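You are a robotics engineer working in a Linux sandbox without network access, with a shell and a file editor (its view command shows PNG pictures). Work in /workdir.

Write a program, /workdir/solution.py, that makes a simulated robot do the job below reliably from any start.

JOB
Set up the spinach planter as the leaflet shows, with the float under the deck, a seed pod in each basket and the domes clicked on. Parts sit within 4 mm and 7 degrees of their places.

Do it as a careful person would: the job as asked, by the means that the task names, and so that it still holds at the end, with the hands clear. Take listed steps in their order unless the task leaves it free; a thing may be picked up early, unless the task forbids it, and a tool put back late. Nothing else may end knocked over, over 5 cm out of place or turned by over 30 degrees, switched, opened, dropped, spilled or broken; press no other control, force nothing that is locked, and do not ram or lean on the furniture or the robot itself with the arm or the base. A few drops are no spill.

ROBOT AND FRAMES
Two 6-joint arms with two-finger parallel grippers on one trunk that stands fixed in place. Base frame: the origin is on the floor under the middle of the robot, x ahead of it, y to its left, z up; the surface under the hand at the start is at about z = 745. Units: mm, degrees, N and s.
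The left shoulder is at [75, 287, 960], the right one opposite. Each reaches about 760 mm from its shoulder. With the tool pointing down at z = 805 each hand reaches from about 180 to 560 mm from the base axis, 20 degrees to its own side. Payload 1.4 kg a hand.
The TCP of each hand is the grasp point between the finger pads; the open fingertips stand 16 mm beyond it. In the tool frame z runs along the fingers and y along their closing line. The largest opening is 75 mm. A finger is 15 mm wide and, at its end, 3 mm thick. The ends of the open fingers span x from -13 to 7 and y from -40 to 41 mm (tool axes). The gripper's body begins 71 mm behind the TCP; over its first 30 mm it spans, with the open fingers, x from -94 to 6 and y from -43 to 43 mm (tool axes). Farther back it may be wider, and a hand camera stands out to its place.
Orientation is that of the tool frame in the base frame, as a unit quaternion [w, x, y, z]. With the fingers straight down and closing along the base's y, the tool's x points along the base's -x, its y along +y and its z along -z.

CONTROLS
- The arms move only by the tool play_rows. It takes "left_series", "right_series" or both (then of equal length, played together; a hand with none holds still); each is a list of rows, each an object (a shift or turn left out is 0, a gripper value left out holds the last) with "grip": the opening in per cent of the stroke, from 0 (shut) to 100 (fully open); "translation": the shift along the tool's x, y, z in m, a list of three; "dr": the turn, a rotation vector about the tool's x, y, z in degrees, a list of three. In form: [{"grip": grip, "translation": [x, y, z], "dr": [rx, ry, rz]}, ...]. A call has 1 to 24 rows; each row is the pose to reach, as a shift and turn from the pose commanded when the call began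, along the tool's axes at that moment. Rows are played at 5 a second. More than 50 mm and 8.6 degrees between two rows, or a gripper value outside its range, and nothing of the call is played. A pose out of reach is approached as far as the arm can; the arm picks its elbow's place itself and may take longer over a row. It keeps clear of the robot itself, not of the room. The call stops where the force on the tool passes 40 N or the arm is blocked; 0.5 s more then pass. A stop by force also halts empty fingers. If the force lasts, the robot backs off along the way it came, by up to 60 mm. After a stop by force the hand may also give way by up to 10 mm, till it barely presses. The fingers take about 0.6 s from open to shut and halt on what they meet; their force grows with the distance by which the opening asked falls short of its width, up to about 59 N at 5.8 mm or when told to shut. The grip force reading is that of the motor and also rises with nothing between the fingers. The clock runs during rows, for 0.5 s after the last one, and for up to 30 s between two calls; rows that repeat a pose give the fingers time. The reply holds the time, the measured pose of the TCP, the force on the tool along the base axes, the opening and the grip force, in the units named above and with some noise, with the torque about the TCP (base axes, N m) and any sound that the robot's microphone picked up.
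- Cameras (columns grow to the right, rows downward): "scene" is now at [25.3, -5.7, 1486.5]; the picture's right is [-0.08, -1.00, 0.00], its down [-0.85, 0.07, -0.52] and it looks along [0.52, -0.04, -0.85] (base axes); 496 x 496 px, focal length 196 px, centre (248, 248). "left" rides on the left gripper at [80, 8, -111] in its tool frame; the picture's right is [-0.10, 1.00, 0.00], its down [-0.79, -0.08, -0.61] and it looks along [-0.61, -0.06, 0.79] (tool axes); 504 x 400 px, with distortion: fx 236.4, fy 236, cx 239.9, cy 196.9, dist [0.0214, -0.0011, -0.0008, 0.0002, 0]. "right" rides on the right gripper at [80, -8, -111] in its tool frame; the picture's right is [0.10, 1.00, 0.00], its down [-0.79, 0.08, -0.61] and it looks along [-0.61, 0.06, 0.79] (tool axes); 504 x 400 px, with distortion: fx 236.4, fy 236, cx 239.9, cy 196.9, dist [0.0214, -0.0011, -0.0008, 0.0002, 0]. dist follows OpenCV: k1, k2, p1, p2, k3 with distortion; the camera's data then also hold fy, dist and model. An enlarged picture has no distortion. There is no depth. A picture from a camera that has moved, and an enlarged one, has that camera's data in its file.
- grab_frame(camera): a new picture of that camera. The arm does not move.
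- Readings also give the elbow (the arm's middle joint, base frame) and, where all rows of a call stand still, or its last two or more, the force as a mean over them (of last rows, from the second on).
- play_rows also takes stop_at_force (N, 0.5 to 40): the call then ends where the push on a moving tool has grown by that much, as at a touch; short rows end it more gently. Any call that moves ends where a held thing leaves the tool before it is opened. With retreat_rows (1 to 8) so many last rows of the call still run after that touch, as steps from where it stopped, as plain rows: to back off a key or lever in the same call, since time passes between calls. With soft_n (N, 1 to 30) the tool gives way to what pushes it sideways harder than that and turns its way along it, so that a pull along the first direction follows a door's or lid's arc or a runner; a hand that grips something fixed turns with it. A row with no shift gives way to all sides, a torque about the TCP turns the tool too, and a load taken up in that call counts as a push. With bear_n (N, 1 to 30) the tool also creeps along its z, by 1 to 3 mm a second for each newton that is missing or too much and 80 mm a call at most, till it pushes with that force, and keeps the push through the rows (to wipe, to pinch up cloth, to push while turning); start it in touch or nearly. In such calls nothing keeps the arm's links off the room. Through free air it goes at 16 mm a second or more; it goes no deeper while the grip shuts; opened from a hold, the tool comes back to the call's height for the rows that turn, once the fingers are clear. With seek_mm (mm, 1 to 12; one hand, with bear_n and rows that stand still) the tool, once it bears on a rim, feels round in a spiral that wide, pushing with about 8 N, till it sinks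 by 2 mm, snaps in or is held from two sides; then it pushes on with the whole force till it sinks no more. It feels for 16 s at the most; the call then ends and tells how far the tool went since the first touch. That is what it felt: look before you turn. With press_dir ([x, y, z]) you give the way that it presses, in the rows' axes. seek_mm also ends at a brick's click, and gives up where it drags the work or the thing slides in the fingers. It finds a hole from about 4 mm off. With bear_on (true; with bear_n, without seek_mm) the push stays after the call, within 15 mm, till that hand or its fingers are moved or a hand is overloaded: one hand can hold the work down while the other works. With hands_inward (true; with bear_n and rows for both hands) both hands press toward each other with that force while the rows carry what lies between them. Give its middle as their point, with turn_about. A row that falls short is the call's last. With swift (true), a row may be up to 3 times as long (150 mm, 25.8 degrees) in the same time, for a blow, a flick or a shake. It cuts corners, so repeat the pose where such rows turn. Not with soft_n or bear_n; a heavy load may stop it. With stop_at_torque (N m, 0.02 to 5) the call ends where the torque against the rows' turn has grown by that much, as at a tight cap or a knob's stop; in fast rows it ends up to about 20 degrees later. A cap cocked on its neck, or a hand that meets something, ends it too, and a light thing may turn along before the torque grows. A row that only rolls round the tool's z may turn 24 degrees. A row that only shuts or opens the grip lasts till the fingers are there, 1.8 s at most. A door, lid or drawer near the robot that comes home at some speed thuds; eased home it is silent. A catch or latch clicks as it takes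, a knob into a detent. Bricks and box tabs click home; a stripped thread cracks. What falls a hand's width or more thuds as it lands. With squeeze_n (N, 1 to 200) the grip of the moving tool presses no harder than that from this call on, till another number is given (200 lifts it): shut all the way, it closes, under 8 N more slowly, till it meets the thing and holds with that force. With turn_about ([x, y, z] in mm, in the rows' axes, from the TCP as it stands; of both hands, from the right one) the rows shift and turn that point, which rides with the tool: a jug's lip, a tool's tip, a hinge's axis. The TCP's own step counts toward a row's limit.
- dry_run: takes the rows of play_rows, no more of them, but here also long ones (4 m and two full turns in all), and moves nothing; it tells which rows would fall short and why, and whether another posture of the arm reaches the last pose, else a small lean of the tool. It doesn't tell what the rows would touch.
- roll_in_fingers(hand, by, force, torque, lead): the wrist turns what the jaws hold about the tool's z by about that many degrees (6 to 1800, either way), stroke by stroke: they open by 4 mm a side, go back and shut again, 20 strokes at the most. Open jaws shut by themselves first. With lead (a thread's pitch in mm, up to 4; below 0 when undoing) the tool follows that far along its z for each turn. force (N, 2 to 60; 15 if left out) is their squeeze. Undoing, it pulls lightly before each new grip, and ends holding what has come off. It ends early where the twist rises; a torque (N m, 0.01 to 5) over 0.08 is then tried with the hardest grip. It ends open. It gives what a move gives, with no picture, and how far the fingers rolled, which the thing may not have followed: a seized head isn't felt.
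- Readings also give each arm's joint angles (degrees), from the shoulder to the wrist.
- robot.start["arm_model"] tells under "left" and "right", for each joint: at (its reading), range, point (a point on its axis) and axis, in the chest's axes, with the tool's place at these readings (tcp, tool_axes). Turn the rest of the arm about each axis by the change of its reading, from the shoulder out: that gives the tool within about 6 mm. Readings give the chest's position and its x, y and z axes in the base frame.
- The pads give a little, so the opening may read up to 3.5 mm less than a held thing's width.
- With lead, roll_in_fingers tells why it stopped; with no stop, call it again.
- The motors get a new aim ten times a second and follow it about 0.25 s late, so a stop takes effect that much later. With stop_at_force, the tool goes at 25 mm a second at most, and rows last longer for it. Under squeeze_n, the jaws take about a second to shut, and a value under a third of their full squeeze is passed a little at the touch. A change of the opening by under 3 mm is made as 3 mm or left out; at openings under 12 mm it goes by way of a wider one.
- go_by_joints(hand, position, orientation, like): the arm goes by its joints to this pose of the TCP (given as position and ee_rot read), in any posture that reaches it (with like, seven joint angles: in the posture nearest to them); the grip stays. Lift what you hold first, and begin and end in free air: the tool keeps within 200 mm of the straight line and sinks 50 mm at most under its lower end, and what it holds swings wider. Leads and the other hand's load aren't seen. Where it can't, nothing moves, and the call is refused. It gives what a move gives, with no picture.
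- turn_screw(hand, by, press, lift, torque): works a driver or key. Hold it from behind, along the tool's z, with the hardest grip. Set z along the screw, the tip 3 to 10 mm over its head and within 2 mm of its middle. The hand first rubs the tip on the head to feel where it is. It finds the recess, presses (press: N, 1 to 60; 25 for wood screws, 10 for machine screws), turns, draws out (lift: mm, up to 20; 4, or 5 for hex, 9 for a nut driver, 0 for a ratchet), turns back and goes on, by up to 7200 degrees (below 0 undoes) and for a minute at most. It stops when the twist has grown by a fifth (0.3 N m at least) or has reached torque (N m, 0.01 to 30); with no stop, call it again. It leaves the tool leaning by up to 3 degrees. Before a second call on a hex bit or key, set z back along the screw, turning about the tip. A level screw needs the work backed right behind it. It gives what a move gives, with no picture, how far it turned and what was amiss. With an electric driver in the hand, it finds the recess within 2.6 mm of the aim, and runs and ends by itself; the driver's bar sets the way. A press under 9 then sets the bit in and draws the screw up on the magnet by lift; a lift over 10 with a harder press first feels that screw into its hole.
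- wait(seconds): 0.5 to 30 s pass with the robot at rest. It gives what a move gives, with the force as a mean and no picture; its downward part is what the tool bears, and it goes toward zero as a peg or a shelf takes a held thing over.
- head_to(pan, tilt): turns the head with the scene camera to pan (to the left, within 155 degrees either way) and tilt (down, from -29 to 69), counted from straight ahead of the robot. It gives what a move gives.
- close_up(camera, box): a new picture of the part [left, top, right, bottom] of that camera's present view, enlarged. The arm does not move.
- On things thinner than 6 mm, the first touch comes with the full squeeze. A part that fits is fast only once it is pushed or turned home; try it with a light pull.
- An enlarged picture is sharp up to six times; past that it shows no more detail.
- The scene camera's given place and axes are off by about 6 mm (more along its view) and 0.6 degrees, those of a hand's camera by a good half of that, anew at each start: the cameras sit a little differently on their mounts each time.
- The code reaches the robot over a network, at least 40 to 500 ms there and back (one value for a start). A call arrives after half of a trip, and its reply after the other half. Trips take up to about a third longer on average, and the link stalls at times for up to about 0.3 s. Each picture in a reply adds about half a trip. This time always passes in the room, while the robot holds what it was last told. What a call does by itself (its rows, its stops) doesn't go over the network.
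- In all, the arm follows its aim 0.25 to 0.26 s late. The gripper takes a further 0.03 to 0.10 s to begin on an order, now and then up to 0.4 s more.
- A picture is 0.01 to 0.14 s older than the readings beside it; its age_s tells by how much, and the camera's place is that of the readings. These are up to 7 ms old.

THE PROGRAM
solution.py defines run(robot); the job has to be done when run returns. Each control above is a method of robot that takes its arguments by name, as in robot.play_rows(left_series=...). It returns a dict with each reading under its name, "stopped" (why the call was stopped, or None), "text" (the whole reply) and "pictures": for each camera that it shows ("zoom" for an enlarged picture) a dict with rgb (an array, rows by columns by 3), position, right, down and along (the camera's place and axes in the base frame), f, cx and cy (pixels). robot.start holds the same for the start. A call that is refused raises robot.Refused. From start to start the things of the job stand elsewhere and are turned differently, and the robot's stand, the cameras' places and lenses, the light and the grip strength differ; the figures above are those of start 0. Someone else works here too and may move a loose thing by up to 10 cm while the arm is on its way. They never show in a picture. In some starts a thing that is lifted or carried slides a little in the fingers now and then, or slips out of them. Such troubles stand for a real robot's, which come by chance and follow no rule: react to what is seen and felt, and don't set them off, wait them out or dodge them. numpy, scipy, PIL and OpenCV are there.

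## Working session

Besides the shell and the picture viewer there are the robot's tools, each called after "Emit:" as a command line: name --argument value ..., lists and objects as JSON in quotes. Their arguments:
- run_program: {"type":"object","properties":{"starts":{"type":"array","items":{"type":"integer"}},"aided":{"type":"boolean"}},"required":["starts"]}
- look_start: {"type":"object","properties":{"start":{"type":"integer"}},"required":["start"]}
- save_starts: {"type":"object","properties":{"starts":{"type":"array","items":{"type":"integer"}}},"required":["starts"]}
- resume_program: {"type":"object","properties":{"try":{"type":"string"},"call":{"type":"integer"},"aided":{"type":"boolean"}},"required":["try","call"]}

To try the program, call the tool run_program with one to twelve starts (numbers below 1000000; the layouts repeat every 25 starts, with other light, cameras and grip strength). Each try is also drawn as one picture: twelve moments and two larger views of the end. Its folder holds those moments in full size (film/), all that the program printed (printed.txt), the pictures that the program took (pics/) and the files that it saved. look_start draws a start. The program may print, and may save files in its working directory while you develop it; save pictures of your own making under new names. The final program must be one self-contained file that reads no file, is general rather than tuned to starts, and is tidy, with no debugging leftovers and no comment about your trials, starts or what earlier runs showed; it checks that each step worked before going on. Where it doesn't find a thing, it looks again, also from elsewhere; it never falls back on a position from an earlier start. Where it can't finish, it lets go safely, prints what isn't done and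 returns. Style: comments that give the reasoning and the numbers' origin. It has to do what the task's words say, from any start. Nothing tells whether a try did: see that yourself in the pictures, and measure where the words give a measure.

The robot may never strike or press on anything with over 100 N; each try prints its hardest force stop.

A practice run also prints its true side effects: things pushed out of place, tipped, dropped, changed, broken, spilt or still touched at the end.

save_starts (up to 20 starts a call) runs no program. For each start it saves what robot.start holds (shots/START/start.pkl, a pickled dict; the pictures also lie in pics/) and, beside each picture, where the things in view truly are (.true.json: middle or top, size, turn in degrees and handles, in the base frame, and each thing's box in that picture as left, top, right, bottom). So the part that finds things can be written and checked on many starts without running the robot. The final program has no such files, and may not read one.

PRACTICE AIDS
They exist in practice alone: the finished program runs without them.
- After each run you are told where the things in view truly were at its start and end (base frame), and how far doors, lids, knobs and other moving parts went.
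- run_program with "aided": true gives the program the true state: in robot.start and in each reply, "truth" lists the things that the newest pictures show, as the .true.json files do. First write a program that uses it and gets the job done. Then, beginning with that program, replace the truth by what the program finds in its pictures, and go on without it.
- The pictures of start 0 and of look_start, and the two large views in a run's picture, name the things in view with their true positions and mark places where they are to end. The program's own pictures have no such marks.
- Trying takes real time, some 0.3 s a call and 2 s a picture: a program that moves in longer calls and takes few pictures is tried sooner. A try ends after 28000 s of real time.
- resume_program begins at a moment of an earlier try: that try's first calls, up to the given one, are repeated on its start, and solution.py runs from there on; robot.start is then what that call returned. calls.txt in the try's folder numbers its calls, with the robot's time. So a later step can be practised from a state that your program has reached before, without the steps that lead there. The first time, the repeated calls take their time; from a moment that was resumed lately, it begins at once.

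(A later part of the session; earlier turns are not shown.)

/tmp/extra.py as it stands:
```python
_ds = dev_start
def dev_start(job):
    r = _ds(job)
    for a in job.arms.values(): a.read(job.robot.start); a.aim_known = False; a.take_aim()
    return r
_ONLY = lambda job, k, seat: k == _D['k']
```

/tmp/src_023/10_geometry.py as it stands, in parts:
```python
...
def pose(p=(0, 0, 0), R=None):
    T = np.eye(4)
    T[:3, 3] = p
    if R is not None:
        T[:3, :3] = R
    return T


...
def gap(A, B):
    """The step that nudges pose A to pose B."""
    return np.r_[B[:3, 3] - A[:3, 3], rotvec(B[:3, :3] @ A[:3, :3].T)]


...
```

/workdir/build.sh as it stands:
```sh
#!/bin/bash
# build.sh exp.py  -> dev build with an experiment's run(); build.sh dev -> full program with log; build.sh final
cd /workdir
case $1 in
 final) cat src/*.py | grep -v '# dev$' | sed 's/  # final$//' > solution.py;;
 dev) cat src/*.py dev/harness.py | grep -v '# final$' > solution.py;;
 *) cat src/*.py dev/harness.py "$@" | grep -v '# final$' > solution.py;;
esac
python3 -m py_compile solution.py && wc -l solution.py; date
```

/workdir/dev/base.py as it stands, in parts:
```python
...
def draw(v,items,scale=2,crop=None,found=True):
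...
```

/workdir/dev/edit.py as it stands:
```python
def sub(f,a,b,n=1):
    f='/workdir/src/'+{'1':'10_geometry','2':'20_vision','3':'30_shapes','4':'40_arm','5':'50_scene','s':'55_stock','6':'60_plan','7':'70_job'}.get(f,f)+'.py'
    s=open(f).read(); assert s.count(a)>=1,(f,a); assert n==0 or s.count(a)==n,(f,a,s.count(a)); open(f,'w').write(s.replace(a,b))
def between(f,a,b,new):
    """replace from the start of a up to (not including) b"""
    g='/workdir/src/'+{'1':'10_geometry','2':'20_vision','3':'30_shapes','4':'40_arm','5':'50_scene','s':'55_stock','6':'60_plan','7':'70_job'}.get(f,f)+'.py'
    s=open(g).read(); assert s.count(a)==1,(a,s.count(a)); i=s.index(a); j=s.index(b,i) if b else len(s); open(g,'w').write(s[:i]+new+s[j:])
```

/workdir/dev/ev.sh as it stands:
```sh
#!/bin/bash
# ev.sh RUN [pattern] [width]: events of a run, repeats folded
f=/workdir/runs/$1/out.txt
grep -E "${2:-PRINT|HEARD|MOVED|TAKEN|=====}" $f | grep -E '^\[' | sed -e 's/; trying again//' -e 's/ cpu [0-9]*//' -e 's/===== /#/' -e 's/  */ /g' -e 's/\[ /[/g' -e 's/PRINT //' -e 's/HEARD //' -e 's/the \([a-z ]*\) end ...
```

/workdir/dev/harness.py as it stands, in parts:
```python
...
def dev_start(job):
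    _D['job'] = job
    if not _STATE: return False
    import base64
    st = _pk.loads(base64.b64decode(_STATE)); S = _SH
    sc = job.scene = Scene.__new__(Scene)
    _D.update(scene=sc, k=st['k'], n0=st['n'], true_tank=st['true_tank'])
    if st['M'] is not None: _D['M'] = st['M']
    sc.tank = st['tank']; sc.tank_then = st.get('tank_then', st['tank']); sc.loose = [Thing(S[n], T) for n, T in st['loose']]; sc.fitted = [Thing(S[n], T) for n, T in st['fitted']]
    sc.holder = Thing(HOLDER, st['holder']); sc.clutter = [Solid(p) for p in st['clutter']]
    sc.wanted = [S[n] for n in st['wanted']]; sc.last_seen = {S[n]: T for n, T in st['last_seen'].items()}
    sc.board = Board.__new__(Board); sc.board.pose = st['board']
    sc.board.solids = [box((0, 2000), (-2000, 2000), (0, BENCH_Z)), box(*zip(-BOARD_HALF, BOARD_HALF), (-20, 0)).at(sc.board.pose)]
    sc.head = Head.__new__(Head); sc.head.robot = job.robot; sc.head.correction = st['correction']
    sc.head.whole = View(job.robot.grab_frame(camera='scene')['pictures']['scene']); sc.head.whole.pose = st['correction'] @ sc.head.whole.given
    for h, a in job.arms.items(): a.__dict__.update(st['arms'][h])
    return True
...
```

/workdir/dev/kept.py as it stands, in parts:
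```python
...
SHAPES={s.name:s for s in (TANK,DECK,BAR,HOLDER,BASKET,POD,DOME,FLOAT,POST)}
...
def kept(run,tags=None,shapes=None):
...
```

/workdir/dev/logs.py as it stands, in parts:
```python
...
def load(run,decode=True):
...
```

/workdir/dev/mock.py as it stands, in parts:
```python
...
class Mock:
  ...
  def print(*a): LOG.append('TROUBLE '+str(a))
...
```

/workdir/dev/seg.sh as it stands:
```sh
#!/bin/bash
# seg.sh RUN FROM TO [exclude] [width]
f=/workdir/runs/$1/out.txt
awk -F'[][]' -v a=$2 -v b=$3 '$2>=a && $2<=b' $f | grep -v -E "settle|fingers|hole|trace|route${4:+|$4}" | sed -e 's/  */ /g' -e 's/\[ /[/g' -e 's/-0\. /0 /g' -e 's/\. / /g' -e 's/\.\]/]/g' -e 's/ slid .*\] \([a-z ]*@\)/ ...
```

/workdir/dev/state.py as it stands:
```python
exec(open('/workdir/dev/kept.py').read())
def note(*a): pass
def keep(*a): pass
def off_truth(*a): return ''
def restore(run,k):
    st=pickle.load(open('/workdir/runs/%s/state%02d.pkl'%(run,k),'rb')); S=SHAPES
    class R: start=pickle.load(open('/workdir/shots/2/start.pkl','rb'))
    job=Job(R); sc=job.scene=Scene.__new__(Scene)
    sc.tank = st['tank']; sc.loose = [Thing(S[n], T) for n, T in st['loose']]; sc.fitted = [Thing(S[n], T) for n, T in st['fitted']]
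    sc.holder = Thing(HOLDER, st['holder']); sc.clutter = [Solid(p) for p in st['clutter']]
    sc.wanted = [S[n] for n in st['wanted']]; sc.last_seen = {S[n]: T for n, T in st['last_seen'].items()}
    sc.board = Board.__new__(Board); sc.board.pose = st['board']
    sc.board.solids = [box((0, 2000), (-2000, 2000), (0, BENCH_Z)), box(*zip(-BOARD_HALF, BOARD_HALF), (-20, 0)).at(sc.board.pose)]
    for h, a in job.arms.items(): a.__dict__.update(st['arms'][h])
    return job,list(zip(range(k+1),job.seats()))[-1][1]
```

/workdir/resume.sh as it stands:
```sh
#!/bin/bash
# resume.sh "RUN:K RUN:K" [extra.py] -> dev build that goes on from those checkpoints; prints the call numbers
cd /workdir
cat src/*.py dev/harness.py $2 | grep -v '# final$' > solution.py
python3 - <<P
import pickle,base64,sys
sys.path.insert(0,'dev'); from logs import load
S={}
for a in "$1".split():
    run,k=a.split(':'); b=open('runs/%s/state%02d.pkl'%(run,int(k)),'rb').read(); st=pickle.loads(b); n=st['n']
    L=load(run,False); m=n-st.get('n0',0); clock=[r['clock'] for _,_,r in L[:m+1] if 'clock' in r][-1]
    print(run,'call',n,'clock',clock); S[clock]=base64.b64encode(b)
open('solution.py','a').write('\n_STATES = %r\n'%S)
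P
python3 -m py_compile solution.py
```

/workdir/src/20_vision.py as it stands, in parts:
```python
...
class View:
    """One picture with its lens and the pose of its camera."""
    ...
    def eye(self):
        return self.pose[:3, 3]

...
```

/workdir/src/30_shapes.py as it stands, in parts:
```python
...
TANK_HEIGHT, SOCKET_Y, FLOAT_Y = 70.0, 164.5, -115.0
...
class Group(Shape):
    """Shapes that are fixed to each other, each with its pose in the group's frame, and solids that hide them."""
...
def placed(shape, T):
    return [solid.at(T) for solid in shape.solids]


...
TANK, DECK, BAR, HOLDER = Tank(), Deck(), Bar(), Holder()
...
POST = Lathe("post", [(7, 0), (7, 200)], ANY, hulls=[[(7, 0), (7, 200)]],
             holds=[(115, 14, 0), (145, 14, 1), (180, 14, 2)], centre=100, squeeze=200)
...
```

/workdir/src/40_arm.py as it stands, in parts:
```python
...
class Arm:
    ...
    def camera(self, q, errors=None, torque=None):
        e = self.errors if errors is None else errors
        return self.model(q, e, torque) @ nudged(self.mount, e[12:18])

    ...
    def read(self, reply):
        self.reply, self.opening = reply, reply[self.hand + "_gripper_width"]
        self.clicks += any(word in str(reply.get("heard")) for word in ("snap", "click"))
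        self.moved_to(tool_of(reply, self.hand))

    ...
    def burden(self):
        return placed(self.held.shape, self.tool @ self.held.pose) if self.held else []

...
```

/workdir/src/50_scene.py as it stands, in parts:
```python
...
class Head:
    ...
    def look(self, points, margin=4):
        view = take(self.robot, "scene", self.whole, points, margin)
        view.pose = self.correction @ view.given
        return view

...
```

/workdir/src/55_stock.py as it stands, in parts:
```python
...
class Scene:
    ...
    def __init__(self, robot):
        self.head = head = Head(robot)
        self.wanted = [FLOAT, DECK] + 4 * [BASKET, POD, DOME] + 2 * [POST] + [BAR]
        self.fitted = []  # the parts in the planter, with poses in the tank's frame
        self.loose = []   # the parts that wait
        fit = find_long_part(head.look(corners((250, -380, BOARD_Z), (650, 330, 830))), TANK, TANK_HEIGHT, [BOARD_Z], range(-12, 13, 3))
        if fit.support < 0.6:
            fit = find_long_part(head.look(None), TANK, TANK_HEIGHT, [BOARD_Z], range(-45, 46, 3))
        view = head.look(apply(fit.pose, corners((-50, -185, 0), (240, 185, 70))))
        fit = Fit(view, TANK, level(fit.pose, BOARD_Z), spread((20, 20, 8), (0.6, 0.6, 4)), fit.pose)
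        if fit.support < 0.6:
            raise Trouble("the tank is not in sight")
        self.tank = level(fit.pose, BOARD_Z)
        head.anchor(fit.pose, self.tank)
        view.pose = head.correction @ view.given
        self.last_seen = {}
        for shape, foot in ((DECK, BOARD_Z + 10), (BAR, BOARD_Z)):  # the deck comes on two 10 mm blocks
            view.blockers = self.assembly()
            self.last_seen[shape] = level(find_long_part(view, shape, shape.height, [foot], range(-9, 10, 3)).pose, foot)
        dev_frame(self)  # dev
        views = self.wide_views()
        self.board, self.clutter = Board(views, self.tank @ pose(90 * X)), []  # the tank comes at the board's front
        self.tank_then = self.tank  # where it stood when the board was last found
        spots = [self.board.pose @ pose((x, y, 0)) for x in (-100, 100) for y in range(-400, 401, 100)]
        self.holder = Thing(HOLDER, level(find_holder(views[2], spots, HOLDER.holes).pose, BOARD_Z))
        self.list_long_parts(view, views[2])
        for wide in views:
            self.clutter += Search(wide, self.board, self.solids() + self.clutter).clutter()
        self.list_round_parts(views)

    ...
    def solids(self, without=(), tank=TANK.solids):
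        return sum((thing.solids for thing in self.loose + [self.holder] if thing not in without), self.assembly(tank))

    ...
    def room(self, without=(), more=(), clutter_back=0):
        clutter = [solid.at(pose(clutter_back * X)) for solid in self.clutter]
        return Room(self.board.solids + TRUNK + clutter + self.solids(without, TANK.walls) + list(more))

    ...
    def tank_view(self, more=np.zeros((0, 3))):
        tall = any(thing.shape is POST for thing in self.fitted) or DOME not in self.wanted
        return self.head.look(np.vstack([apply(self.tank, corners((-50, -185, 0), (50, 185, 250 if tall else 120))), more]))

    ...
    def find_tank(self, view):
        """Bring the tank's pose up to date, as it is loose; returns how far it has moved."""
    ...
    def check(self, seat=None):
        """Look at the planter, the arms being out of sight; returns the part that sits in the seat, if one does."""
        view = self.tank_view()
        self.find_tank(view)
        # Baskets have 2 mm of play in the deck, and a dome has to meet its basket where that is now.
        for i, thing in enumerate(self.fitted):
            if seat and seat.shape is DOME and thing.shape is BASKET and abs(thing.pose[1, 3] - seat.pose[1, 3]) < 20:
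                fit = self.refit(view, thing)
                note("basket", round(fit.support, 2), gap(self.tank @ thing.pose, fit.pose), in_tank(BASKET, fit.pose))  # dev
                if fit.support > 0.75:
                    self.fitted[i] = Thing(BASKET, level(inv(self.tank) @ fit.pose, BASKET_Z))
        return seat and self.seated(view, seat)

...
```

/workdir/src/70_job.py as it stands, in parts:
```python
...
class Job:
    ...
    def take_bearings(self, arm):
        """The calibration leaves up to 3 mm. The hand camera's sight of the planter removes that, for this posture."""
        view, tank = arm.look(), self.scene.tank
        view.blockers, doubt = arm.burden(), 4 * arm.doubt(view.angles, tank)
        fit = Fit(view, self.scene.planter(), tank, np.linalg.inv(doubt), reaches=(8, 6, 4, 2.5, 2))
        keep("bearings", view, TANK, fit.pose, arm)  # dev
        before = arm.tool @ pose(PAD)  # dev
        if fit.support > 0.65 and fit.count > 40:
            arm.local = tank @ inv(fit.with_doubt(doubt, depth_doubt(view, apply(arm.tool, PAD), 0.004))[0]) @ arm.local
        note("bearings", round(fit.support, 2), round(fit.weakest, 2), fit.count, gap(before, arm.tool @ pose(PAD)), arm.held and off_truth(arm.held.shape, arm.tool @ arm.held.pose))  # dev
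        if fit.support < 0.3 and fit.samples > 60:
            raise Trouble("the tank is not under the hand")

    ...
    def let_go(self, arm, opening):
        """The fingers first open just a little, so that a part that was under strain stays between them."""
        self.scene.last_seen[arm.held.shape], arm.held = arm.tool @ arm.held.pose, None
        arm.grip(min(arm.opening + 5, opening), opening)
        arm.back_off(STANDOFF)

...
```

```bash
cd /workdir && dev/ev.sh 027_start62; dev/seg.sh 026_start50 0 75 "seated|long" 190
```

```text
[3] #9 pod | [47] Traceback (most recent call last): | 
[3] ===== 16 light bar cpu 2
[9] MOVED 38.0 [0.07, 0.04, 0.07] 0.48 [266.6 92.5 745 ] [0 0 -0.2] light bar@[267 92 764] t0 ERR [-319.2 75.8 -13 ] t66
[10] MOVED 38.0 [0.57, 1.0, 1.0] 1.0 [570.3 18.7 769.4] [2.9 66 -4.4] light bar@[588 17 777] t66 ERR [1.7 0.5 0.2] t66
[10] plan left 33.3 [598.5 16.2 782 ] tilt 66 q [-23 64 59 34 8 -106] 34 hold [-11 0 31] 90
[13] edges light bar 1.0 1.0 53 [-2.7 0.2 0.5 -0.1 -0.1 0.2] light bar@[585 17 778] t66 ERR [-1 0.8 0.7] t66
[13] again []
[13] plan left 32.3 [595.8 16.6 782.6] tilt 66 q [-23 63 61 33 8 -106] 34 hold [-11 0 31] 90
[15] close 1.0 1.0 42 13.8 [-1 0.1 1.3 -0.6 -1 -0.2] light bar@[584 18 779] t65 ERR [-2.1 1 2.3] t66
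[16] reach [-1.9 0.1 0.1 0 0.1 -0.2]
[18] grip [-1.5 -0.6 0.8 -0.2 -0.1 -0.4] width 13.7 14
[21] held unseen 18 light bar@[370 -13 1014] t1 ERR [-0.4 1.1 2 ] t1
[22] held 0.94 0.76 151 3.6 [-0.2 -2.3 -1.4 -0.4 0 -0.6] light bar@[370 -15 1013] t1 ERR [-0.6 -1 0.6] t1
[22] place q [-59 7 147 -60 -43 -89] (2.0000000000000178, 31)
[31] held 0.94 0.87 154 2.0 [1.3 -0.5 -0.1 0.2 0 0.1] light bar@[372 -14 998] t1 ERR [0.2 -0.8 0.6] t1
[31] lined [2.5 -0.2] 0.3
[38] held 0.94 0.85 154 2.9 [1.1 0.8 -0.6 0.1 0 0.3] light bar@[371 -13 1001] t1 ERR [-0.7 -0.6 0.7] t1
[38] lined [1.5 1.9] 0.2
[45] held 0.94 0.83 153 0.5 [0.3 -0.3 -0.9 0.1 -0.1 0 ] light bar@[371 -15 1000] t1 ERR [0 -1 1.5] t1
[45] lined [1.4 1.3] 0.3
[47] held 0.97 0.92 158 0.4 [0.6 0 -0.1 0 -0.1 0.1] light bar@[372 -13 974] t0 ERR [-0.2 -1.6 0.7] t0
[47] lower [1.1 0.7] [-0.7, -1.1, 0.2] light bar@[371 -13 974] t0 ERR [-0.5 -1.6 1 ] t0
[51] HEARD thud None
[55] MOVED 70.0 [0.81, 0.85] 0.89 [384.7 -0.7 757 ] [0 0 4.6] False
[58] BOARD [0 0 0 0 0 0] 0.08
[60] MOVED 38.0 [0.02, 0.06, 0.0] 0.48 [262.7 142.1 757 ] [0 0 -0.1] light bar@[263 142 776] t0 ERR [-265.8 289.3 0 ] t180
[61] MOVED 38.0 [0.07, 0.07, 0.0] 0.38 [289.4 -71.2 769.4] [98 0.1 -150.9] light bar@[272 -71 777] t66 ERR [-256.4 76 1.1] t180
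[61] PRINT no light bar is in sight; trying again
[67] MOVED 38.0 [0.06, 0.04, 0.06] 0.48 [266.8 125.6 745 ] [0 0 -0.1] light bar@[267 126 764] t0 ERR [-261.7 272.8 -12 ] t180
[68] MOVED 38.0 [0.06, 0.07, 0.0] 0.4 [289.5 -103.5 769.4] [98 0.1 -150.9] light bar@[272 -104 777] t66 ERR [-256.3 43.6 1.1] t180
[68] PRINT no light bar is in sight; trying again
[74] MOVED 38.0 [0.01, 0.02, 0.0] 0.47 [262.6 -224.1 757 ] [0 0 0] light bar@[263 -224 776] t0 ERR [-265.8 -76.9 0 ] t180
[75] MOVED 38.0 [0.07, 0.0, 0.05] 0.3 [277.5 41 757.4] [0.1 66 -0.1] light bar@[295 41 765] t66 ERR [-233.6 188.1 -10.9] t180
[75] PRINT no light bar is in sight; trying again
```

```bash
cd /workdir && python3 - <<'E'
exec(open('/workdir/dev/edit.py').read())
sub('s','''        self.loose = []   # the parts that wait
''','''        self.loose = []   # the parts that wait
        self.left = []    # the solids of a part that was just let go, till the next look
''')
sub('s','''clutter + self.solids(without, TANK.walls) + list(more))''','''clutter + self.left + self.solids(without, TANK.walls) + list(more))''')
sub('s','''        view = self.tank_view()
        self.find_tank(view)
''','''        view, self.left = self.tank_view(), []
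        self.find_tank(view)
''')
sub('7','''        self.scene.last_seen[arm.held.shape], arm.held = arm.tool @ arm.held.pose, None
''','''        self.scene.last_seen[arm.held.shape], self.scene.left, arm.held = arm.tool @ arm.held.pose, arm.burden(), None
''')
E
sed -i 's/sc = job.scene = Scene.__new__(Scene)$/sc = job.scene = Scene.__new__(Scene); sc.left = []/' dev/harness.py
sed -i 's/sc=job.scene=Scene.__new__(Scene)$/sc=job.scene=Scene.__new__(Scene); sc.left=[]/' dev/state.py dev/mock.py
sed -i 's/^        if any(.TROUBLE. in l for l in LOG): raise KeyError/        sc.left=[]\n&/' dev/mock.py
grep -n "left" dev/harness.py dev/state.py dev/mock.py | cut -c1-80; ./resume.sh "025_start50:16" /tmp/extra.py; (python3 dev/mock.py 3 & python3 dev/mock.py 12; wait)
```

```text
dev/harness.py:83:    sc = job.scene = Scene.__new__(Scene); sc.left = []
dev/state.py:8:    job=Job(R); sc=job.scene=Scene.__new__(Scene); sc.left=[]
dev/mock.py:37:    rng=np.random.default_rng(seed); R=Mock(layout); job=Job(R); 
dev/mock.py:52:        sc.left=[]
025_start50 call 777 clock 1064.9
layout 3 [416.  70. 757.]
   | dome | meet [521.3  84.9 989.4] [ 23.7  45.9  84.9 -42.2 -66.4   0.7] [ -5.6  40.3 106.9 -57.9  64.4 -90. ] hold [ 0.  0. 17.] 20
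267 2134 81
layout 12 [316. -80. 757.]
247 1857 100
```

Emit:
resume_program --try "025_start50" --call 797 --aided true

```text
start 50: the program ran to its end; ended at 1153 s after 41 calls; force stops 0; side effects: none; picture: runs/028_start50/film.png
truly, at the start (base frame, mm): water float middle [438.0, -433.0, 792.0], turned 54.0 degrees; planter deck middle [466.0, -30.0, 775.0], turned -90.0 degrees; net basket middle [419.0, 388.0, 772.0], turned 54.0 degrees; spinach seed pod middle [572.0, 224.0, 788.0], turned -98.0 degrees; net basket middle [373.0, 297.0, 784.0], turned 168.0 degrees; spinach seed pod middle [608.0, 366.0, 776.0], turned -117.0 degrees; net basket middle [343.0, 195.0, 784.0], turned -90.0 degrees; spinach seed pod middle [339.0, 361.0, 776.0], turned -12.0 degrees; net basket middle [437.0, 196.0, 784.0], turned 77.0 degrees; spinach seed pod middle [279.0, 240.0, 776.0], turned -165.0 degrees; lamp post middle [566.0, -278.0, 857.0], turned -90.0 degrees; lamp post middle [566.0, -352.0, 857.0], turned -90.0 degrees; grow light bar middle [580.0, -3.0, 776.0], turned 89.0 degrees; grow dome middle [432.0, -291.0, 774.0], turned 20.0 degrees; grow dome middle [325.0, -444.0, 762.0], turned 106.0 degrees; grow dome middle [326.0, -339.0, 774.0], turned 171.0 degrees
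truly, at the end (base frame, mm): water float middle [366.0, -145.0, 808.0], turned 84.0 degrees; planter deck middle [366.0, -29.0, 827.0], turned -90.0 degrees; net basket middle [366.0, -89.0, 822.0], turned 15.0 degrees; spinach seed pod middle [368.0, 22.0, 830.0], turned -152.0 degrees; net basket middle [367.0, -35.0, 822.0], turned 155.0 degrees; spinach seed pod middle [368.0, 78.0, 830.0], turned 144.0 degrees; net basket middle [367.0, 78.0, 822.0], turned -103.0 degrees; spinach seed pod middle [366.0, -90.0, 830.0], turned -33.0 degrees; net basket middle [367.0, 23.0, 822.0], turned 76.0 degrees; spinach seed pod middle [367.0, -35.0, 830.0], turned -175.0 degrees; lamp post middle [366.0, -194.0, 877.0], turned -95.0 degrees; lamp post middle [366.0, 134.0, 877.0], turned -30.0 degrees; grow light bar middle [366.0, -29.0, 972.0], turned 90.0 degrees; grow dome middle [367.0, 23.0, 861.0], turned 50.0 degrees; grow dome middle [367.0, 78.0, 861.0], turned -99.0 degrees; grow dome middle [367.0, -35.0, 861.0], turned -41.0 degrees
The planter is set up.
```

```bash
cd /workdir && dev/seg.sh 025_start56 193 240 "survey|seated|again" 170 | head -40; dev/seg.sh 025_start56 603 612 "survey|seated" 200
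```

```text
[193] grip [0 -0.2 0.7 -0.1 0.1 -0.2] width 42.4 44
[197] held 0.99 0.79 69 0.3 [-0.2 0 -0.1 0.3 0.1 0 ] basket@[363 124 883] t1 ERR [0.4 0.2 1.2] t0
[198] place q [-5 10 151 -41 68 29] (8.999999999999986, 59)
[201] bearings 0.07 0.01 9 [0 0 0 0 0 0] basket@[362 126 865] t1 ERR [-0.3 -0.4 0.8] t0
[208] held 0.99 0.85 69 0.1 [0 -0.2 0 0.1 0 0 ] basket@[364 124 883] t0 ERR [0.1 -0.3 1.1] t0
[209] place q [-5 11 151 -43 68 28] (8.999999999999943, 59)
[212] bearings 0.08 0.01 11 [0 0 0 0 0 0] basket@[363 125 866] t1 ERR [0.1 -0.8 0.5] t0
[219] held 0.99 0.87 69 0.1 [0 -0.2 0 0.1 0 0 ] basket@[363 124 883] t0 ERR [-0.5 -0.5 1.5] t0
[220] place q [-4 11 151 -44 68 28] (8.999999999999986, 59)
[223] bearings 0.07 0.0 9 [0 0 0 0 0 0] basket@[363 125 866] t1 ERR [0.3 -0.4 0.5] t1
[230] held 0.99 0.87 69 0.1 [0 -0.1 0 0 0 0 ] basket@[363 125 882] t1 ERR [0.2 -0.2 1.3] t0
[231] place q [-4 11 151 -44 68 27] (8.999999999999979, 59)
[234] bearings 0.07 0.0 9 [0 0 0 0 0 0] basket@[362 123 866] t0 ERR [-0.3 -0.8 1.1] t1
[604] plan right 4.4 [565.5 -249.2 857 ] tilt 0 q [-6 41 81 34 -45 -57] 34 hold [0 0 115] 50
[607] edges post 0.53 0.33 25 [0 0.7 -1.1 -0.7 -0.7 0 ] post@[564 -247 856] t1 ERR [-1.7 0.8 -1.1] t0
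[607] cap 0 0 [0 0 0 0 0 0] post@[566 -249 857] t0 ERR [-0.5 -1.1 0 ] t0
[607] again []
[607] PRINT the post is not where it was seen; trying again
```

```bash
cd /workdir && cat > /tmp/t8.py <<'E'
exec(open('/workdir/dev/kept.py').read())
def note(*a): pass
K=[k for k in kept('025_start56',['bearings','again']) if k['n'] in (201,607)]
ims=[]
for k in K:
    if k['tag']=='bearings':
        G=Group([(TANK,np.eye(4))]+[(DECK,T) for n,T in k['fitted'] if n=='deck'],[s for n,T in k['fitted'] if n!='deck' for s in placed(SHAPES[n],T)])
        ims.append(draw(k['v'],[(G,k['tank']),(G,k['T'])][:1],1.25)); print(gap(k['tank'],k['T']))
    else: ims.append(draw(k['v'],[(POST,k['T'])],1.25))
cv2.imwrite('/tmp/a.png',np.hstack(ims)[...,::-1])
E
python3 /tmp/t8.py
```

```text
[-0.29  2.36  0.09  0.15 -0.5   0.15]
```

View /tmp/a.png

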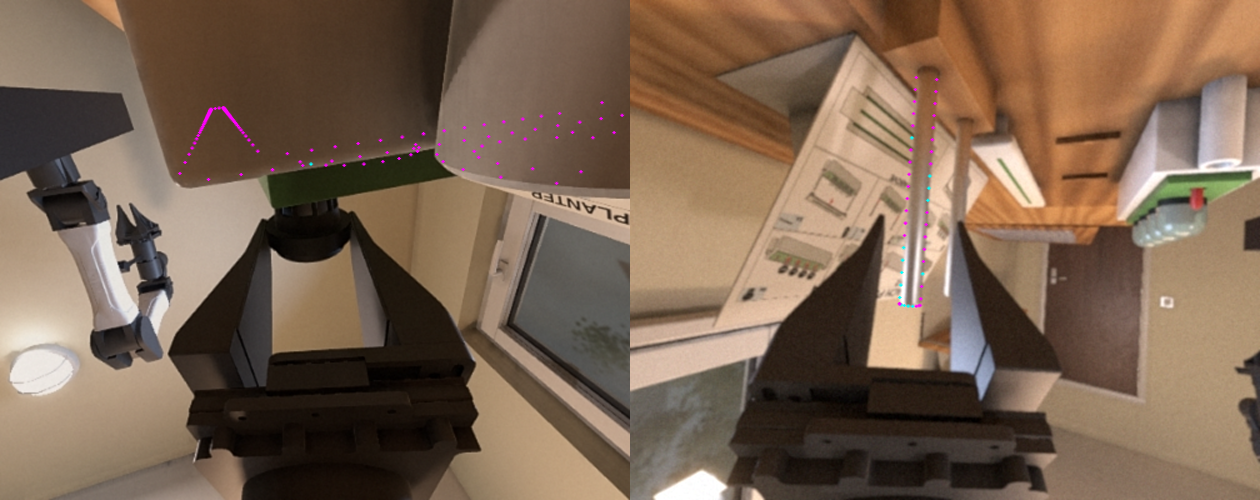

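```bash
cd /workdir && python3 - <<'E'
exec(open('/workdir/dev/edit.py').read())
sub('7','''        view, tank = arm.look(), self.scene.tank
        view.blockers, doubt''','''        tank = self.scene.tank
        if arm.camera(arm.angles)[2, 3] < tank[2, 3] + TANK_HEIGHT + 30:  # from so low the rim does not show
            return
        view = arm.look()
        view.blockers, doubt''')
E
./build.sh dev; rm -rf /tmp/src_029; cp -r src /tmp/src_029; df -h /workdir | tail -1
```

```text
2616 solution.py
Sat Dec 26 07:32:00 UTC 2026
/dev/vda        252G  9.3G   72G  12% /
```

Emit:
run_program --starts '[13,14,15,16,17,18]'

```text
start 13: the program ran to its end; ended at 1255 s after 699 calls; force stops 0; side effects: none; picture: runs/029_start13/film.png
truly, at the start (base frame, mm): water float middle [526.0, -292.0, 804.0], turned -179.0 degrees; planter deck middle [466.0, 20.0, 775.0], turned -90.0 degrees; net basket middle [329.0, 435.0, 772.0], turned 32.0 degrees; spinach seed pod middle [516.0, 423.0, 776.0], turned 7.0 degrees; net basket middle [301.0, 363.0, 784.0], turned 72.0 degrees; spinach seed pod middle [654.0, 346.0, 757.0], turned -91.0 degrees; net basket middle [437.0, 280.0, 784.0], turned -127.0 degrees; spinach seed pod middle [578.0, 434.0, 776.0], turned -149.0 degrees; net basket middle [440.0, 377.0, 784.0], turned -111.0 degrees; spinach seed pod middle [542.0, 359.0, 788.0], turned -6.0 degrees; lamp post middle [566.0, -228.0, 857.0], turned -90.0 degrees; lamp post middle [566.0, -302.0, 857.0], turned -90.0 degrees; grow light bar middle [561.0, 20.0, 776.0], turned -90.0 degrees; grow dome middle [384.0, -231.0, 774.0], turned 3.0 degrees; grow dome middle [526.0, -403.0, 762.0], turned -170.0 degrees; grow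 dome middle [310.0, -389.0, 762.0], turned -100.0 degrees
truly, at the end (base frame, mm): water float middle [526.0, -292.0, 804.0], turned -179.0 degrees; planter deck middle [466.0, 20.0, 775.0], turned -90.0 degrees; net basket middle [329.0, 435.0, 772.0], turned 32.0 degrees; spinach seed pod middle [516.0, 423.0, 776.0], turned 7.0 degrees; net basket middle [301.0, 363.0, 784.0], turned 72.0 degrees; spinach seed pod middle [654.0, 346.0, 757.0], turned -91.0 degrees; net basket middle [437.0, 280.0, 784.0], turned -127.0 degrees; spinach seed pod middle [578.0, 434.0, 776.0], turned -149.0 degrees; net basket middle [440.0, 377.0, 784.0], turned -111.0 degrees; spinach seed pod middle [542.0, 359.0, 788.0], turned -6.0 degrees; lamp post middle [566.0, -228.0, 857.0], turned -90.0 degrees; lamp post middle [566.0, -302.0, 857.0], turned -90.0 degrees; grow light bar middle [561.0, 20.0, 776.0], turned -90.0 degrees; grow dome middle [384.0, -231.0, 774.0], turned 3.0 degrees; grow dome middle [526.0, -403.0, 762.0], turned -170.0 degrees; grow dome middle [310.0, -389.0, 762.0], turned -100.0 degrees
 trying again
no float is in sight; trying again
no float is in sight; trying again
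no float is in sight; trying again
no float is in sight; trying again
no float is in sight; trying again
no float is in sight; trying again
no float is in sight; trying again
no float is in sight; trying again
no float is in sight; trying again
no float is in sight; trying again
no float is in sight; trying again
no float is in sight; trying again
Giving up: a float is still not in its place.
Not done: float, deck, basket, pod, dome, basket, pod, dome, basket, pod, dome, basket, pod, dome, post, post, light bar

start 14: the program ran to its end; ended at 1023 s after 654 calls; force stops 0; side effects: none; picture: runs/029_start14/film.png
truly, at the start (base frame, mm): water float middle [362.0, -224.0, 804.0], turned 98.0 degrees; planter deck middle [516.0, 20.0, 775.0], turned -90.0 degrees; spinach seed pod middle [380.0, 265.0, 788.0], turned 89.0 degrees; net basket middle [489.0, 343.0, 784.0], turned 93.0 degrees; net basket middle [332.0, 400.0, 772.0], turned -123.0 degrees; spinach seed pod middle [523.0, 435.0, 776.0], turned 6.0 degrees; net basket middle [682.0, 281.0, 772.0], turned -57.0 degrees; spinach seed pod middle [536.0, 290.0, 788.0], turned -21.0 degrees; lamp post middle [616.0, -228.0, 857.0], turned -90.0 degrees; lamp post middle [616.0, -302.0, 857.0], turned -90.0 degrees; grow light bar middle [611.0, 20.0, 776.0], turned -90.0 degrees; grow dome middle [460.0, -351.0, 774.0], turned -161.0 degrees; grow dome middle [540.0, -302.0, 774.0], turned 52.0 degrees; grow dome middle [471.0, -225.0, 774.0], turned -90.0 degrees; grow dome middle [535.0, -393.0, 762.0], turned -160.0 degrees; planter tank middle [416.0, 20.0, 792.0], turned -90.0 degrees
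truly, at the end (base frame, mm): water float middle [416.0, -94.0, 808.0], turned 128.0 degrees; planter deck middle [416.0, 19.0, 827.0], turned -90.0 degrees; net basket middle [417.0, 71.0, 822.0], turned 89.0 degrees; spinach seed pod middle [415.0, -42.0, 830.0], turned 90.0 degrees; net basket middle [416.0, 14.0, 822.0], turned 77.0 degrees; spinach seed pod middle [417.0, 127.0, 830.0], turned 72.0 degrees; net basket middle [416.0, -42.0, 822.0], turned -155.0 degrees; spinach seed pod middle [417.0, 70.0, 830.0], turned -54.0 degrees; net basket middle [417.0, 127.0, 822.0], turned -163.0 degrees; spinach seed pod middle [416.0, 14.0, 830.0], turned -35.0 degrees; lamp post middle [416.0, -144.0, 877.0], turned -60.0 degrees; lamp post middle [416.0, 184.0, 877.0], turned -60.0 degrees; grow light bar middle [416.0, 20.0, 972.0], turned -90.0 degrees; grow dome middle [417.0, 127.0, 861.0], turned 169.0 degrees; grow dome middle [416.0, 14.0, 861.0], turned 81.0 degrees; grow dome middle [416.0, -42.0, 861.0], turned -45.0 degrees
no place for the hands to pass the basket; trying again
The planter is set up.

start 15: the program ran to its end; ended at 1159 s after 727 calls; force stops 0; side effects: none; picture: runs/029_start15/film.png
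truly, at the start (base frame, mm): water float middle [470.0, -383.0, 804.0], turned 106.0 degrees; planter deck middle [516.0, -130.0, 775.0], turned -90.0 degrees; net basket middle [358.0, 111.0, 784.0], turned 9.0 degrees; spinach seed pod middle [448.0, 101.0, 788.0], turned -13.0 degrees; net basket middle [364.0, 278.0, 762.0], turned -178.0 degrees; spinach seed pod middle [416.0, 185.0, 788.0], turned -63.0 degrees; net basket middle [540.0, 291.0, 772.0], turned -99.0 degrees; spinach seed pod middle [548.0, 236.0, 788.0], turned -2.0 degrees; net basket middle [684.0, 216.0, 772.0], turned 72.0 degrees; spinach seed pod middle [681.0, 139.0, 776.0], turned -112.0 degrees; lamp post middle [616.0, -378.0, 857.0], turned -90.0 degrees; lamp post middle [616.0, -452.0, 857.0], turned -90.0 degrees; grow light bar middle [611.0, -130.0, 776.0], turned -90.0 degrees; grow dome middle [371.0, -526.0, 769.0], turned 167.0 degrees; grow dome middle [535.0, -494.0, 774.0], turned -103.0 degrees; grow dome middle [385.0, -372.0, 774.0], turned -2.0 degrees
truly, at the end (base frame, mm): water float middle [381.0, -237.0, 808.0], turned 113.0 degrees; planter deck middle [397.0, -124.0, 827.0], turned -98.0 degrees; net basket middle [390.0, -185.0, 822.0], turned -110.0 degrees; spinach seed pod middle [389.0, -185.0, 830.0], turned -82.0 degrees; net basket middle [403.0, -73.0, 822.0], turned 22.0 degrees; spinach seed pod middle [404.0, -73.0, 830.0], turned -10.0 degrees; net basket middle [396.0, -129.0, 822.0], turned -123.0 degrees; spinach seed pod middle [397.0, -128.0, 830.0], turned 5.0 degrees; net basket middle [411.0, -18.0, 822.0], turned -12.0 degrees; spinach seed pod middle [411.0, -19.0, 830.0], turned 150.0 degrees; lamp post middle [418.0, 39.0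, 877.0], turned -38.0 degrees; lamp post middle [375.0, -286.0, 877.0], turned -67.0 degrees; grow light bar middle [396.0, -123.0, 972.0], turned -98.0 degrees; grow dome middle [396.0, -129.0, 861.0], turned 174.0 degrees; grow dome middle [390.0, -185.0, 861.0], turned -17.0 degrees; grow dome middle [403.0, -73.0, 861.0], turned -40.0 degrees
the post ended 9 mm above and 3 mm beside its place; trying again
the post ended 10 mm above and 3 mm beside its place; trying again
the post ended 5 mm above and 1 mm beside its place; trying again
the post ended 5 mm above and 3 mm beside its place; trying again
the post ended 7 mm above and 1 mm beside its place; trying again
The planter is set up.

start 16: the program ran to its end; ended at 367 s after 223 calls; force stops 0; side effects: none; picture: runs/029_start16/film.png
truly, at the start (base frame, mm): water float middle [462.0, -288.0, 804.0], turned 110.0 degrees; planter deck middle [416.0, -30.0, 775.0], turned -90.0 degrees; net basket middle [309.0, 247.0, 784.0], turned 173.0 degrees; spinach seed pod middle [456.0, 342.0, 788.0], turned -28.0 degrees; net basket middle [338.0, 348.0, 784.0], turned 132.0 degrees; spinach seed pod middle [398.0, 226.0, 788.0], turned -97.0 degrees; net basket middle [225.0, 214.0, 772.0], turned 105.0 degrees; spinach seed pod middle [492.0, 248.0, 788.0], turned 165.0 degrees; net basket middle [593.0, 305.0, 763.0], turned -52.0 degrees; spinach seed pod middle [521.0, 372.0, 776.0], turned 58.0 degrees; lamp post middle [516.0, -278.0, 857.0], turned -90.0 degrees; lamp post middle [516.0, -352.0, 857.0], turned -90.0 degrees; grow light bar middle [511.0, -30.0, 776.0], turned -90.0 degrees; grow dome middle [495.0, -433.0, 762.0], turned -3.0 degrees; grow dome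 middle [294.0, -318.0, 774.0], turned -70.0 degrees; grow dome middle [377.0, -367.0, 774.0], turned -139.0 degrees
truly, at the end (base frame, mm): water float middle [315.0, -146.0, 808.0], turned -175.0 degrees; planter deck middle [316.0, -29.0, 827.0], turned -90.0 degrees; net basket middle [316.0, -35.0, 822.0], turned 143.0 degrees; spinach seed pod middle [456.0, 342.0, 788.0], turned -28.0 degrees; net basket middle [317.0, -90.0, 822.0], turned 102.0 degrees; spinach seed pod middle [398.0, 226.0, 788.0], turned -97.0 degrees; net basket middle [225.0, 214.0, 772.0], turned 105.0 degrees; spinach seed pod middle [492.0, 248.0, 788.0], turned 165.0 degrees; net basket middle [593.0, 305.0, 763.0], turned -52.0 degrees; spinach seed pod middle [521.0, 372.0, 776.0], turned 58.0 degrees; lamp post middle [516.0, -278.0, 857.0], turned -90.0 degrees; lamp post middle [516.0, -352.0, 857.0], turned -90.0 degrees; grow light bar middle [511.0, -30.0, 776.0], turned -90.0 degrees; grow dome middle [495.0, -433.0, 762.0], turned -3.0 degrees; grow dome middle [294.0, -318.0, 774.0], turned -70.0 degrees; grow dome middle [377.0, -367.0, 774.0], turned -139.0 degrees
09. 1076.]; trying again
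the left hand cannot reach [ 139.  509. 1076.]; trying again
Giving up: a basket is still not in its place.
Not done: pod, dome, pod, dome, basket, pod, dome, basket, pod, dome, post, post, light bar
the left hand cannot reach [ 139.  509. 1076.]
the left hand cannot reach [ 139.  509. 1076.]
the left hand cannot reach [ 139.  509. 1076.]
the left hand cannot reach [ 139.  509. 1076.]
the left hand cannot reach [ 139.  509. 1076.]
the left hand cannot reach [ 139.  509. 1076.]
the left hand cannot reach [ 139.  509. 1076.]
the left hand cannot reach [ 139.  509. 1076.]

start 17: the program ran to its end; ended at 1018 s after 678 calls; force stops 0; side effects: none; picture: runs/029_start17/film.png
truly, at the start (base frame, mm): water float middle [539.0, -551.0, 792.0], turned 33.0 degrees; planter deck middle [466.0, -130.0, 775.0], turned -90.0 degrees; net basket middle [468.0, 286.0, 772.0], turned -63.0 degrees; spinach seed pod middle [509.0, 92.0, 788.0], turned 46.0 degrees; net basket middle [306.0, 214.0, 784.0], turned 41.0 degrees; spinach seed pod middle [529.0, 278.0, 776.0], turned -43.0 degrees; net basket middle [611.0, 248.0, 784.0], turned 75.0 degrees; spinach seed pod middle [337.0, 107.0, 788.0], turned -104.0 degrees; net basket middle [389.0, 249.0, 784.0], turned -179.0 degrees; spinach seed pod middle [541.0, 205.0, 788.0], turned -157.0 degrees; lamp post middle [566.0, -378.0, 857.0], turned -90.0 degrees; lamp post middle [566.0, -452.0, 857.0], turned -90.0 degrees; grow light bar middle [561.0, -130.0, 776.0], turned -90.0 degrees; grow dome middle [484.0, -433.0, 774.0], turned 175.0 degrees; grow dome middle [303.0, -525.0, 768.0], turned -156.0 degrees; grow dome middle [378.0, -412.0, 774.0], turned 75.0 degrees
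truly, at the end (base frame, mm): water float middle [366.0, -244.0, 808.0], turned 122.0 degrees; planter deck middle [366.0, -129.0, 827.0], turned -90.0 degrees; net basket middle [365.0, -135.0, 822.0], turned -89.0 degrees; spinach seed pod middle [367.0, -22.0, 830.0], turned 14.0 degrees; net basket middle [365.0, -189.0, 822.0], turned -10.0 degrees; spinach seed pod middle [365.0, -135.0, 830.0], turned -91.0 degrees; net basket middle [367.0, -23.0, 822.0], turned 28.0 degrees; spinach seed pod middle [364.0, -190.0, 830.0], turned -90.0 degrees; net basket middle [365.0, -78.0, 822.0], turned 166.0 degrees; spinach seed pod middle [365.0, -78.0, 830.0], turned 160.0 degrees; lamp post middle [366.0, 34.0, 877.0], turned -30.0 degrees; lamp post middle [366.0, -294.0, 877.0], turned -104.0 degrees; grow light bar middle [365.0, -130.0, 972.0], turned -90.0 degrees; grow dome middle [365.0, -135.0, 861.0], turned -152.0 degrees; grow dome middle [365.0, -189.0, 861.0], turned -132.0 degrees; grow dome middle [365.0, -78.0, 861.0], turned 104.0 degrees
the basket sits askew in the fingers; trying again
The planter is set up.

start 18: the program ran to its end; ended at 937 s after 637 calls; force stops 0; side effects: none; picture: runs/029_start18/film.png
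truly, at the start (base frame, mm): water float middle [397.0, -392.0, 792.0], turned -154.0 degrees; planter deck middle [466.0, 20.0, 775.0], turned -90.0 degrees; net basket middle [407.0, 265.0, 784.0], turned 34.0 degrees; spinach seed pod middle [638.0, 344.0, 776.0], turned -63.0 degrees; net basket middle [310.0, 398.0, 784.0], turned 30.0 degrees; spinach seed pod middle [561.0, 295.0, 788.0], turned -63.0 degrees; net basket middle [390.0, 435.0, 772.0], turned -44.0 degrees; spinach seed pod middle [418.0, 349.0, 788.0], turned 130.0 degrees; net basket middle [535.0, 431.0, 762.0], turned -52.0 degrees; spinach seed pod middle [508.0, 327.0, 788.0], turned -70.0 degrees; lamp post middle [566.0, -228.0, 857.0], turned -90.0 degrees; lamp post middle [566.0, -302.0, 857.0], turned -90.0 degrees; grow light bar middle [561.0, 20.0, 776.0], turned -90.0 degrees; grow dome middle [341.0, -225.0, 774.0], turned -90.0 degrees; grow dome middle [520.0, -372.0, 770.0], turned -166.0 degrees; grow dome middle [306.0, -300.0, 774.0], turned 30.0 degrees
truly, at the end (base frame, mm): water float middle [367.0, -95.0, 808.0], turned -122.0 degrees; planter deck middle [366.0, 20.0, 827.0], turned -90.0 degrees; net basket middle [366.0, 72.0, 822.0], turned 3.0 degrees; spinach seed pod middle [367.0, 128.0, 830.0], turned -123.0 degrees; net basket middle [366.0, -42.0, 822.0], turned -14.0 degrees; spinach seed pod middle [366.0, 71.0, 830.0], turned -154.0 degrees; net basket middle [366.0, 14.0, 822.0], turned -75.0 degrees; spinach seed pod middle [367.0, -42.0, 830.0], turned 115.0 degrees; net basket middle [367.0, 128.0, 822.0], turned 120.0 degrees; spinach seed pod middle [367.0, 15.0, 830.0], turned -130.0 degrees; lamp post middle [366.0, 184.0, 877.0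], turned -30.0 degrees; lamp post middle [366.0, -144.0, 877.0], turned -90.0 degrees; grow light bar middle [365.0, 19.0, 972.0], turned -90.0 degrees; grow dome middle [366.0, 14.0, 861.0], turned 89.0 degrees; grow dome middle [366.0, -42.0, 861.0], turned -120.0 degrees; grow dome middle [367.0, 128.0, 861.0], turned 28.0 degrees
the basket is no longer under the hand; trying again
the post is not where it was seen; trying again
The planter is set up.
```

```bash
cd /workdir && for s in 16 15 17 18; do echo "== $s"; dev/ev.sh 029_start$s "" 80 | cut -c1-1500; done; grep -n "===== 4" runs/029_start16/out.txt; awk '/===== 4/{f=1} f' runs/029_start16/out.txt | grep -v -E "settle|fingers|hole|trace|survey" | head -22 | cut -c1-200
```

```text
== 16
[186] #4 basket | [195] the fingers met something on their way to the basket | [223] no way to bring a basket to its place | [223] the left hand cannot reach [139. 509. 1076.] | [223] Giving up: a basket is still not in its place. | [223]  | [223] the left hand cannot reach [139. 509. 1076.] | 
== 15
[366] #10 dome | [400] snap | [404] #11 dome | [437] snap | [441] #12 dome | [478] snap | [482] #13 dome | [496] TAKEN as slid dome@[409. -245. 922.] t3 | [524] snap | [571] #15 post | [586] TAKEN as slid post@[468. -298. 946.] t5 | [596] post +9/3 | [613] post +10/3 | [636] post +5/1 | [651] post +5/3 | [664] post +7/1 | [688] #16 light bar | [727] The planter is set up. | 
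== 17
[140] #2 basket | [158] the basket sits askew | [389] #10 dome | [428] snap | [432] #11 dome | [469] snap | [473] #12 dome | [513] snap | [517] #13 dome | [555] snap | [637] #16 light bar | [678] The planter is set up. | 
== 18
[118] #2 basket | [126] the basket is no longer under the hand | [344] #10 dome | [388] snap | [392] #11 dome | [429] snap | [433] #12 dome | [472] snap | [476] #13 dome | [514] snap | [518] #14 post | [525] the post is not where it was seen | [603] #16 light bar | [637] The planter is set up. | 
271:[186] ===== 4 basket cpu 40
[186] ===== 4 basket cpu 40
[187] seated basket 0.28 0.11 21 7.0 [ 2.   3.9  0.  -1.1 -0.3 -0. ] 4.4 TRUE None
[190] plan left 3.5 [228.6 224.1 780.6] tilt 0 q [-16.  -3. 154.  28.  -1. -89.] 64 hold [ 0.  0. 47.] 0
[192] again [(0.87, 'basket@[230. 224. 774.] t0')]
[192] plan left 2.3 [230.5 223.6 782.1] tilt 0 q [-16.  -3. 154.  29.  -1. -89.] 64 hold [ 0.  0. 47.] 0
[194] close 0.82 0.41 81 0.6 [-0.2 -0.9 -0.2  0.1 -0.7 -0. ] basket@[230. 223. 773.] t1
[195] reach [-1.8  0.5  9.7 -0.1  0.7 -0. ]
[198] seated basket 0.3 0.11 23 6.5 [ 1.9  4.   0.  -1.  -0.2 -0. ] 4.4 TRUE None
[201] plan left 17.0 [608.6 315.7 765.5] tilt 75 q [ 1. 51. 84.  9.  1.  5.] 64 hold [ 0.  0. 47.] 110
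[203] again [(0.82, 'basket@[598. 312. 763.] t75')]
[203] plan left 16.5 [606.2 311.6 764.7] tilt 75 q [ 0. 51. 85.  8.  0.  4.] 64 hold [ 0.  0. 47.] 110
[205] close 0.95 0.74 72 0.2 [ 0.3 -0.5  0.  -0.   0.3  0.1] basket@[598. 312. 762.] t75
[206] reach [-0.5 -1.4  9.7 -0.2  0.2 -0.2]
[209] seated basket 0.27 0.1 20 5.7 [ 2.1  4.   0.  -0.8 -0.2 -0. ] 4.5 TRUE None
[212] plan left 4.3 [228.6 224.1 780.5] tilt 0 q [  4.   0. 160.  20.  18. -84.] 64 hold [ 0.  0. 47.] 20
[214] again [(0.87, 'basket@[230. 223. 774.] t1')]
[214] plan left 3.5 [230.2 223.  782.9] tilt 1 q [  4.   1. 159.  22.  19. -83.] 64 hold [ 0.  0. 47.] 20
[216] close 0.85 0.7 80 0.3 [-0.2  0.4 -0.1  0.6  0.1 -0. ] basket@[230. 223. 774.] t1
[217] reach [-4.4  9.4 39.3  0.3  0.8 -0.6]
[220] seated basket 0.26 0.08 20 5.7 [ 2.2  3.8  0.  -0.7 -0.5  0. ] 4.4 TRUE None
[223] PRINT no way to bring a basket to its place; trying again
[223] PRINT the left hand cannot reach [ 139.  509. 1076.]; trying again
```

```bash
cd /workdir && cat > /tmp/t9.py <<'E'
exec(open('/workdir/dev/state.py').read())
run='029_start13'
job,seat=restore(run,0); sc=job.scene
L=load(run,False); st=pickle.load(open('/workdir/runs/%s/state00.pkl'%run,'rb'))
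n=[n for n,(name,k,r) in enumerate(L[:25]) if name=='close_up'][4]
p=dict(list(L[n][2]['pictures'].values())[0]); p['rgb']=cv2.imdecode(p['rgb'],1)
v=View(p); v.pose=st['correction']@v.given
print(sc.holder.pose[:3,3],[ (t.shape.name,t.middle.round()) for t in sc.loose])
ims=[cv2.resize(v.rgb[100:350,0:250],(480,480),interpolation=cv2.INTER_CUBIC)]
ns=[n for n,(name,k,r) in enumerate(L[:110]) if name=='grab_frame' and k['camera']=='right' and n>st['n']]; print(ns)
for n in ns[2:4]:
    ims.append(cv2.resize(cv2.imdecode(L[n][2]['pictures']['right']['rgb'],1)[:,85:420],(400,480)))
cv2.imwrite('/tmp/a.png',np.hstack(ims)[...,::-1])
E
python3 /tmp/t9.py
```

```text
[ 567.65 -254.86  757.  ] [('deck', array([466.,  30., 775.])), ('light bar', array([562.,  31., 788.])), ('post', array([ 568., -292.,  857.])), ('post', array([ 568., -218.,  857.])), ('dome', array([ 311., -379.,  761.])), ('pod', array([540., 371., 792.])), ('pod', array([514., 436., 780.])), ('basket', array([438., 389., 793.])), ('dome', array([ 410., -367.,  767.])), ('pod', array([576., 447., 780.])), ('basket', array([435., 291., 793.])), ('pod', array([656., 359., 757.])), ('dome', array([ 528., -392.,  761.])), ('basket', array([326., 446., 781.])), ('dome', array([ 384., -222.,  773.])), ('basket', array([298., 373., 793.]))]
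[68, 70, 72, 74, 76, 95, 97, 99, 101, 103]
```

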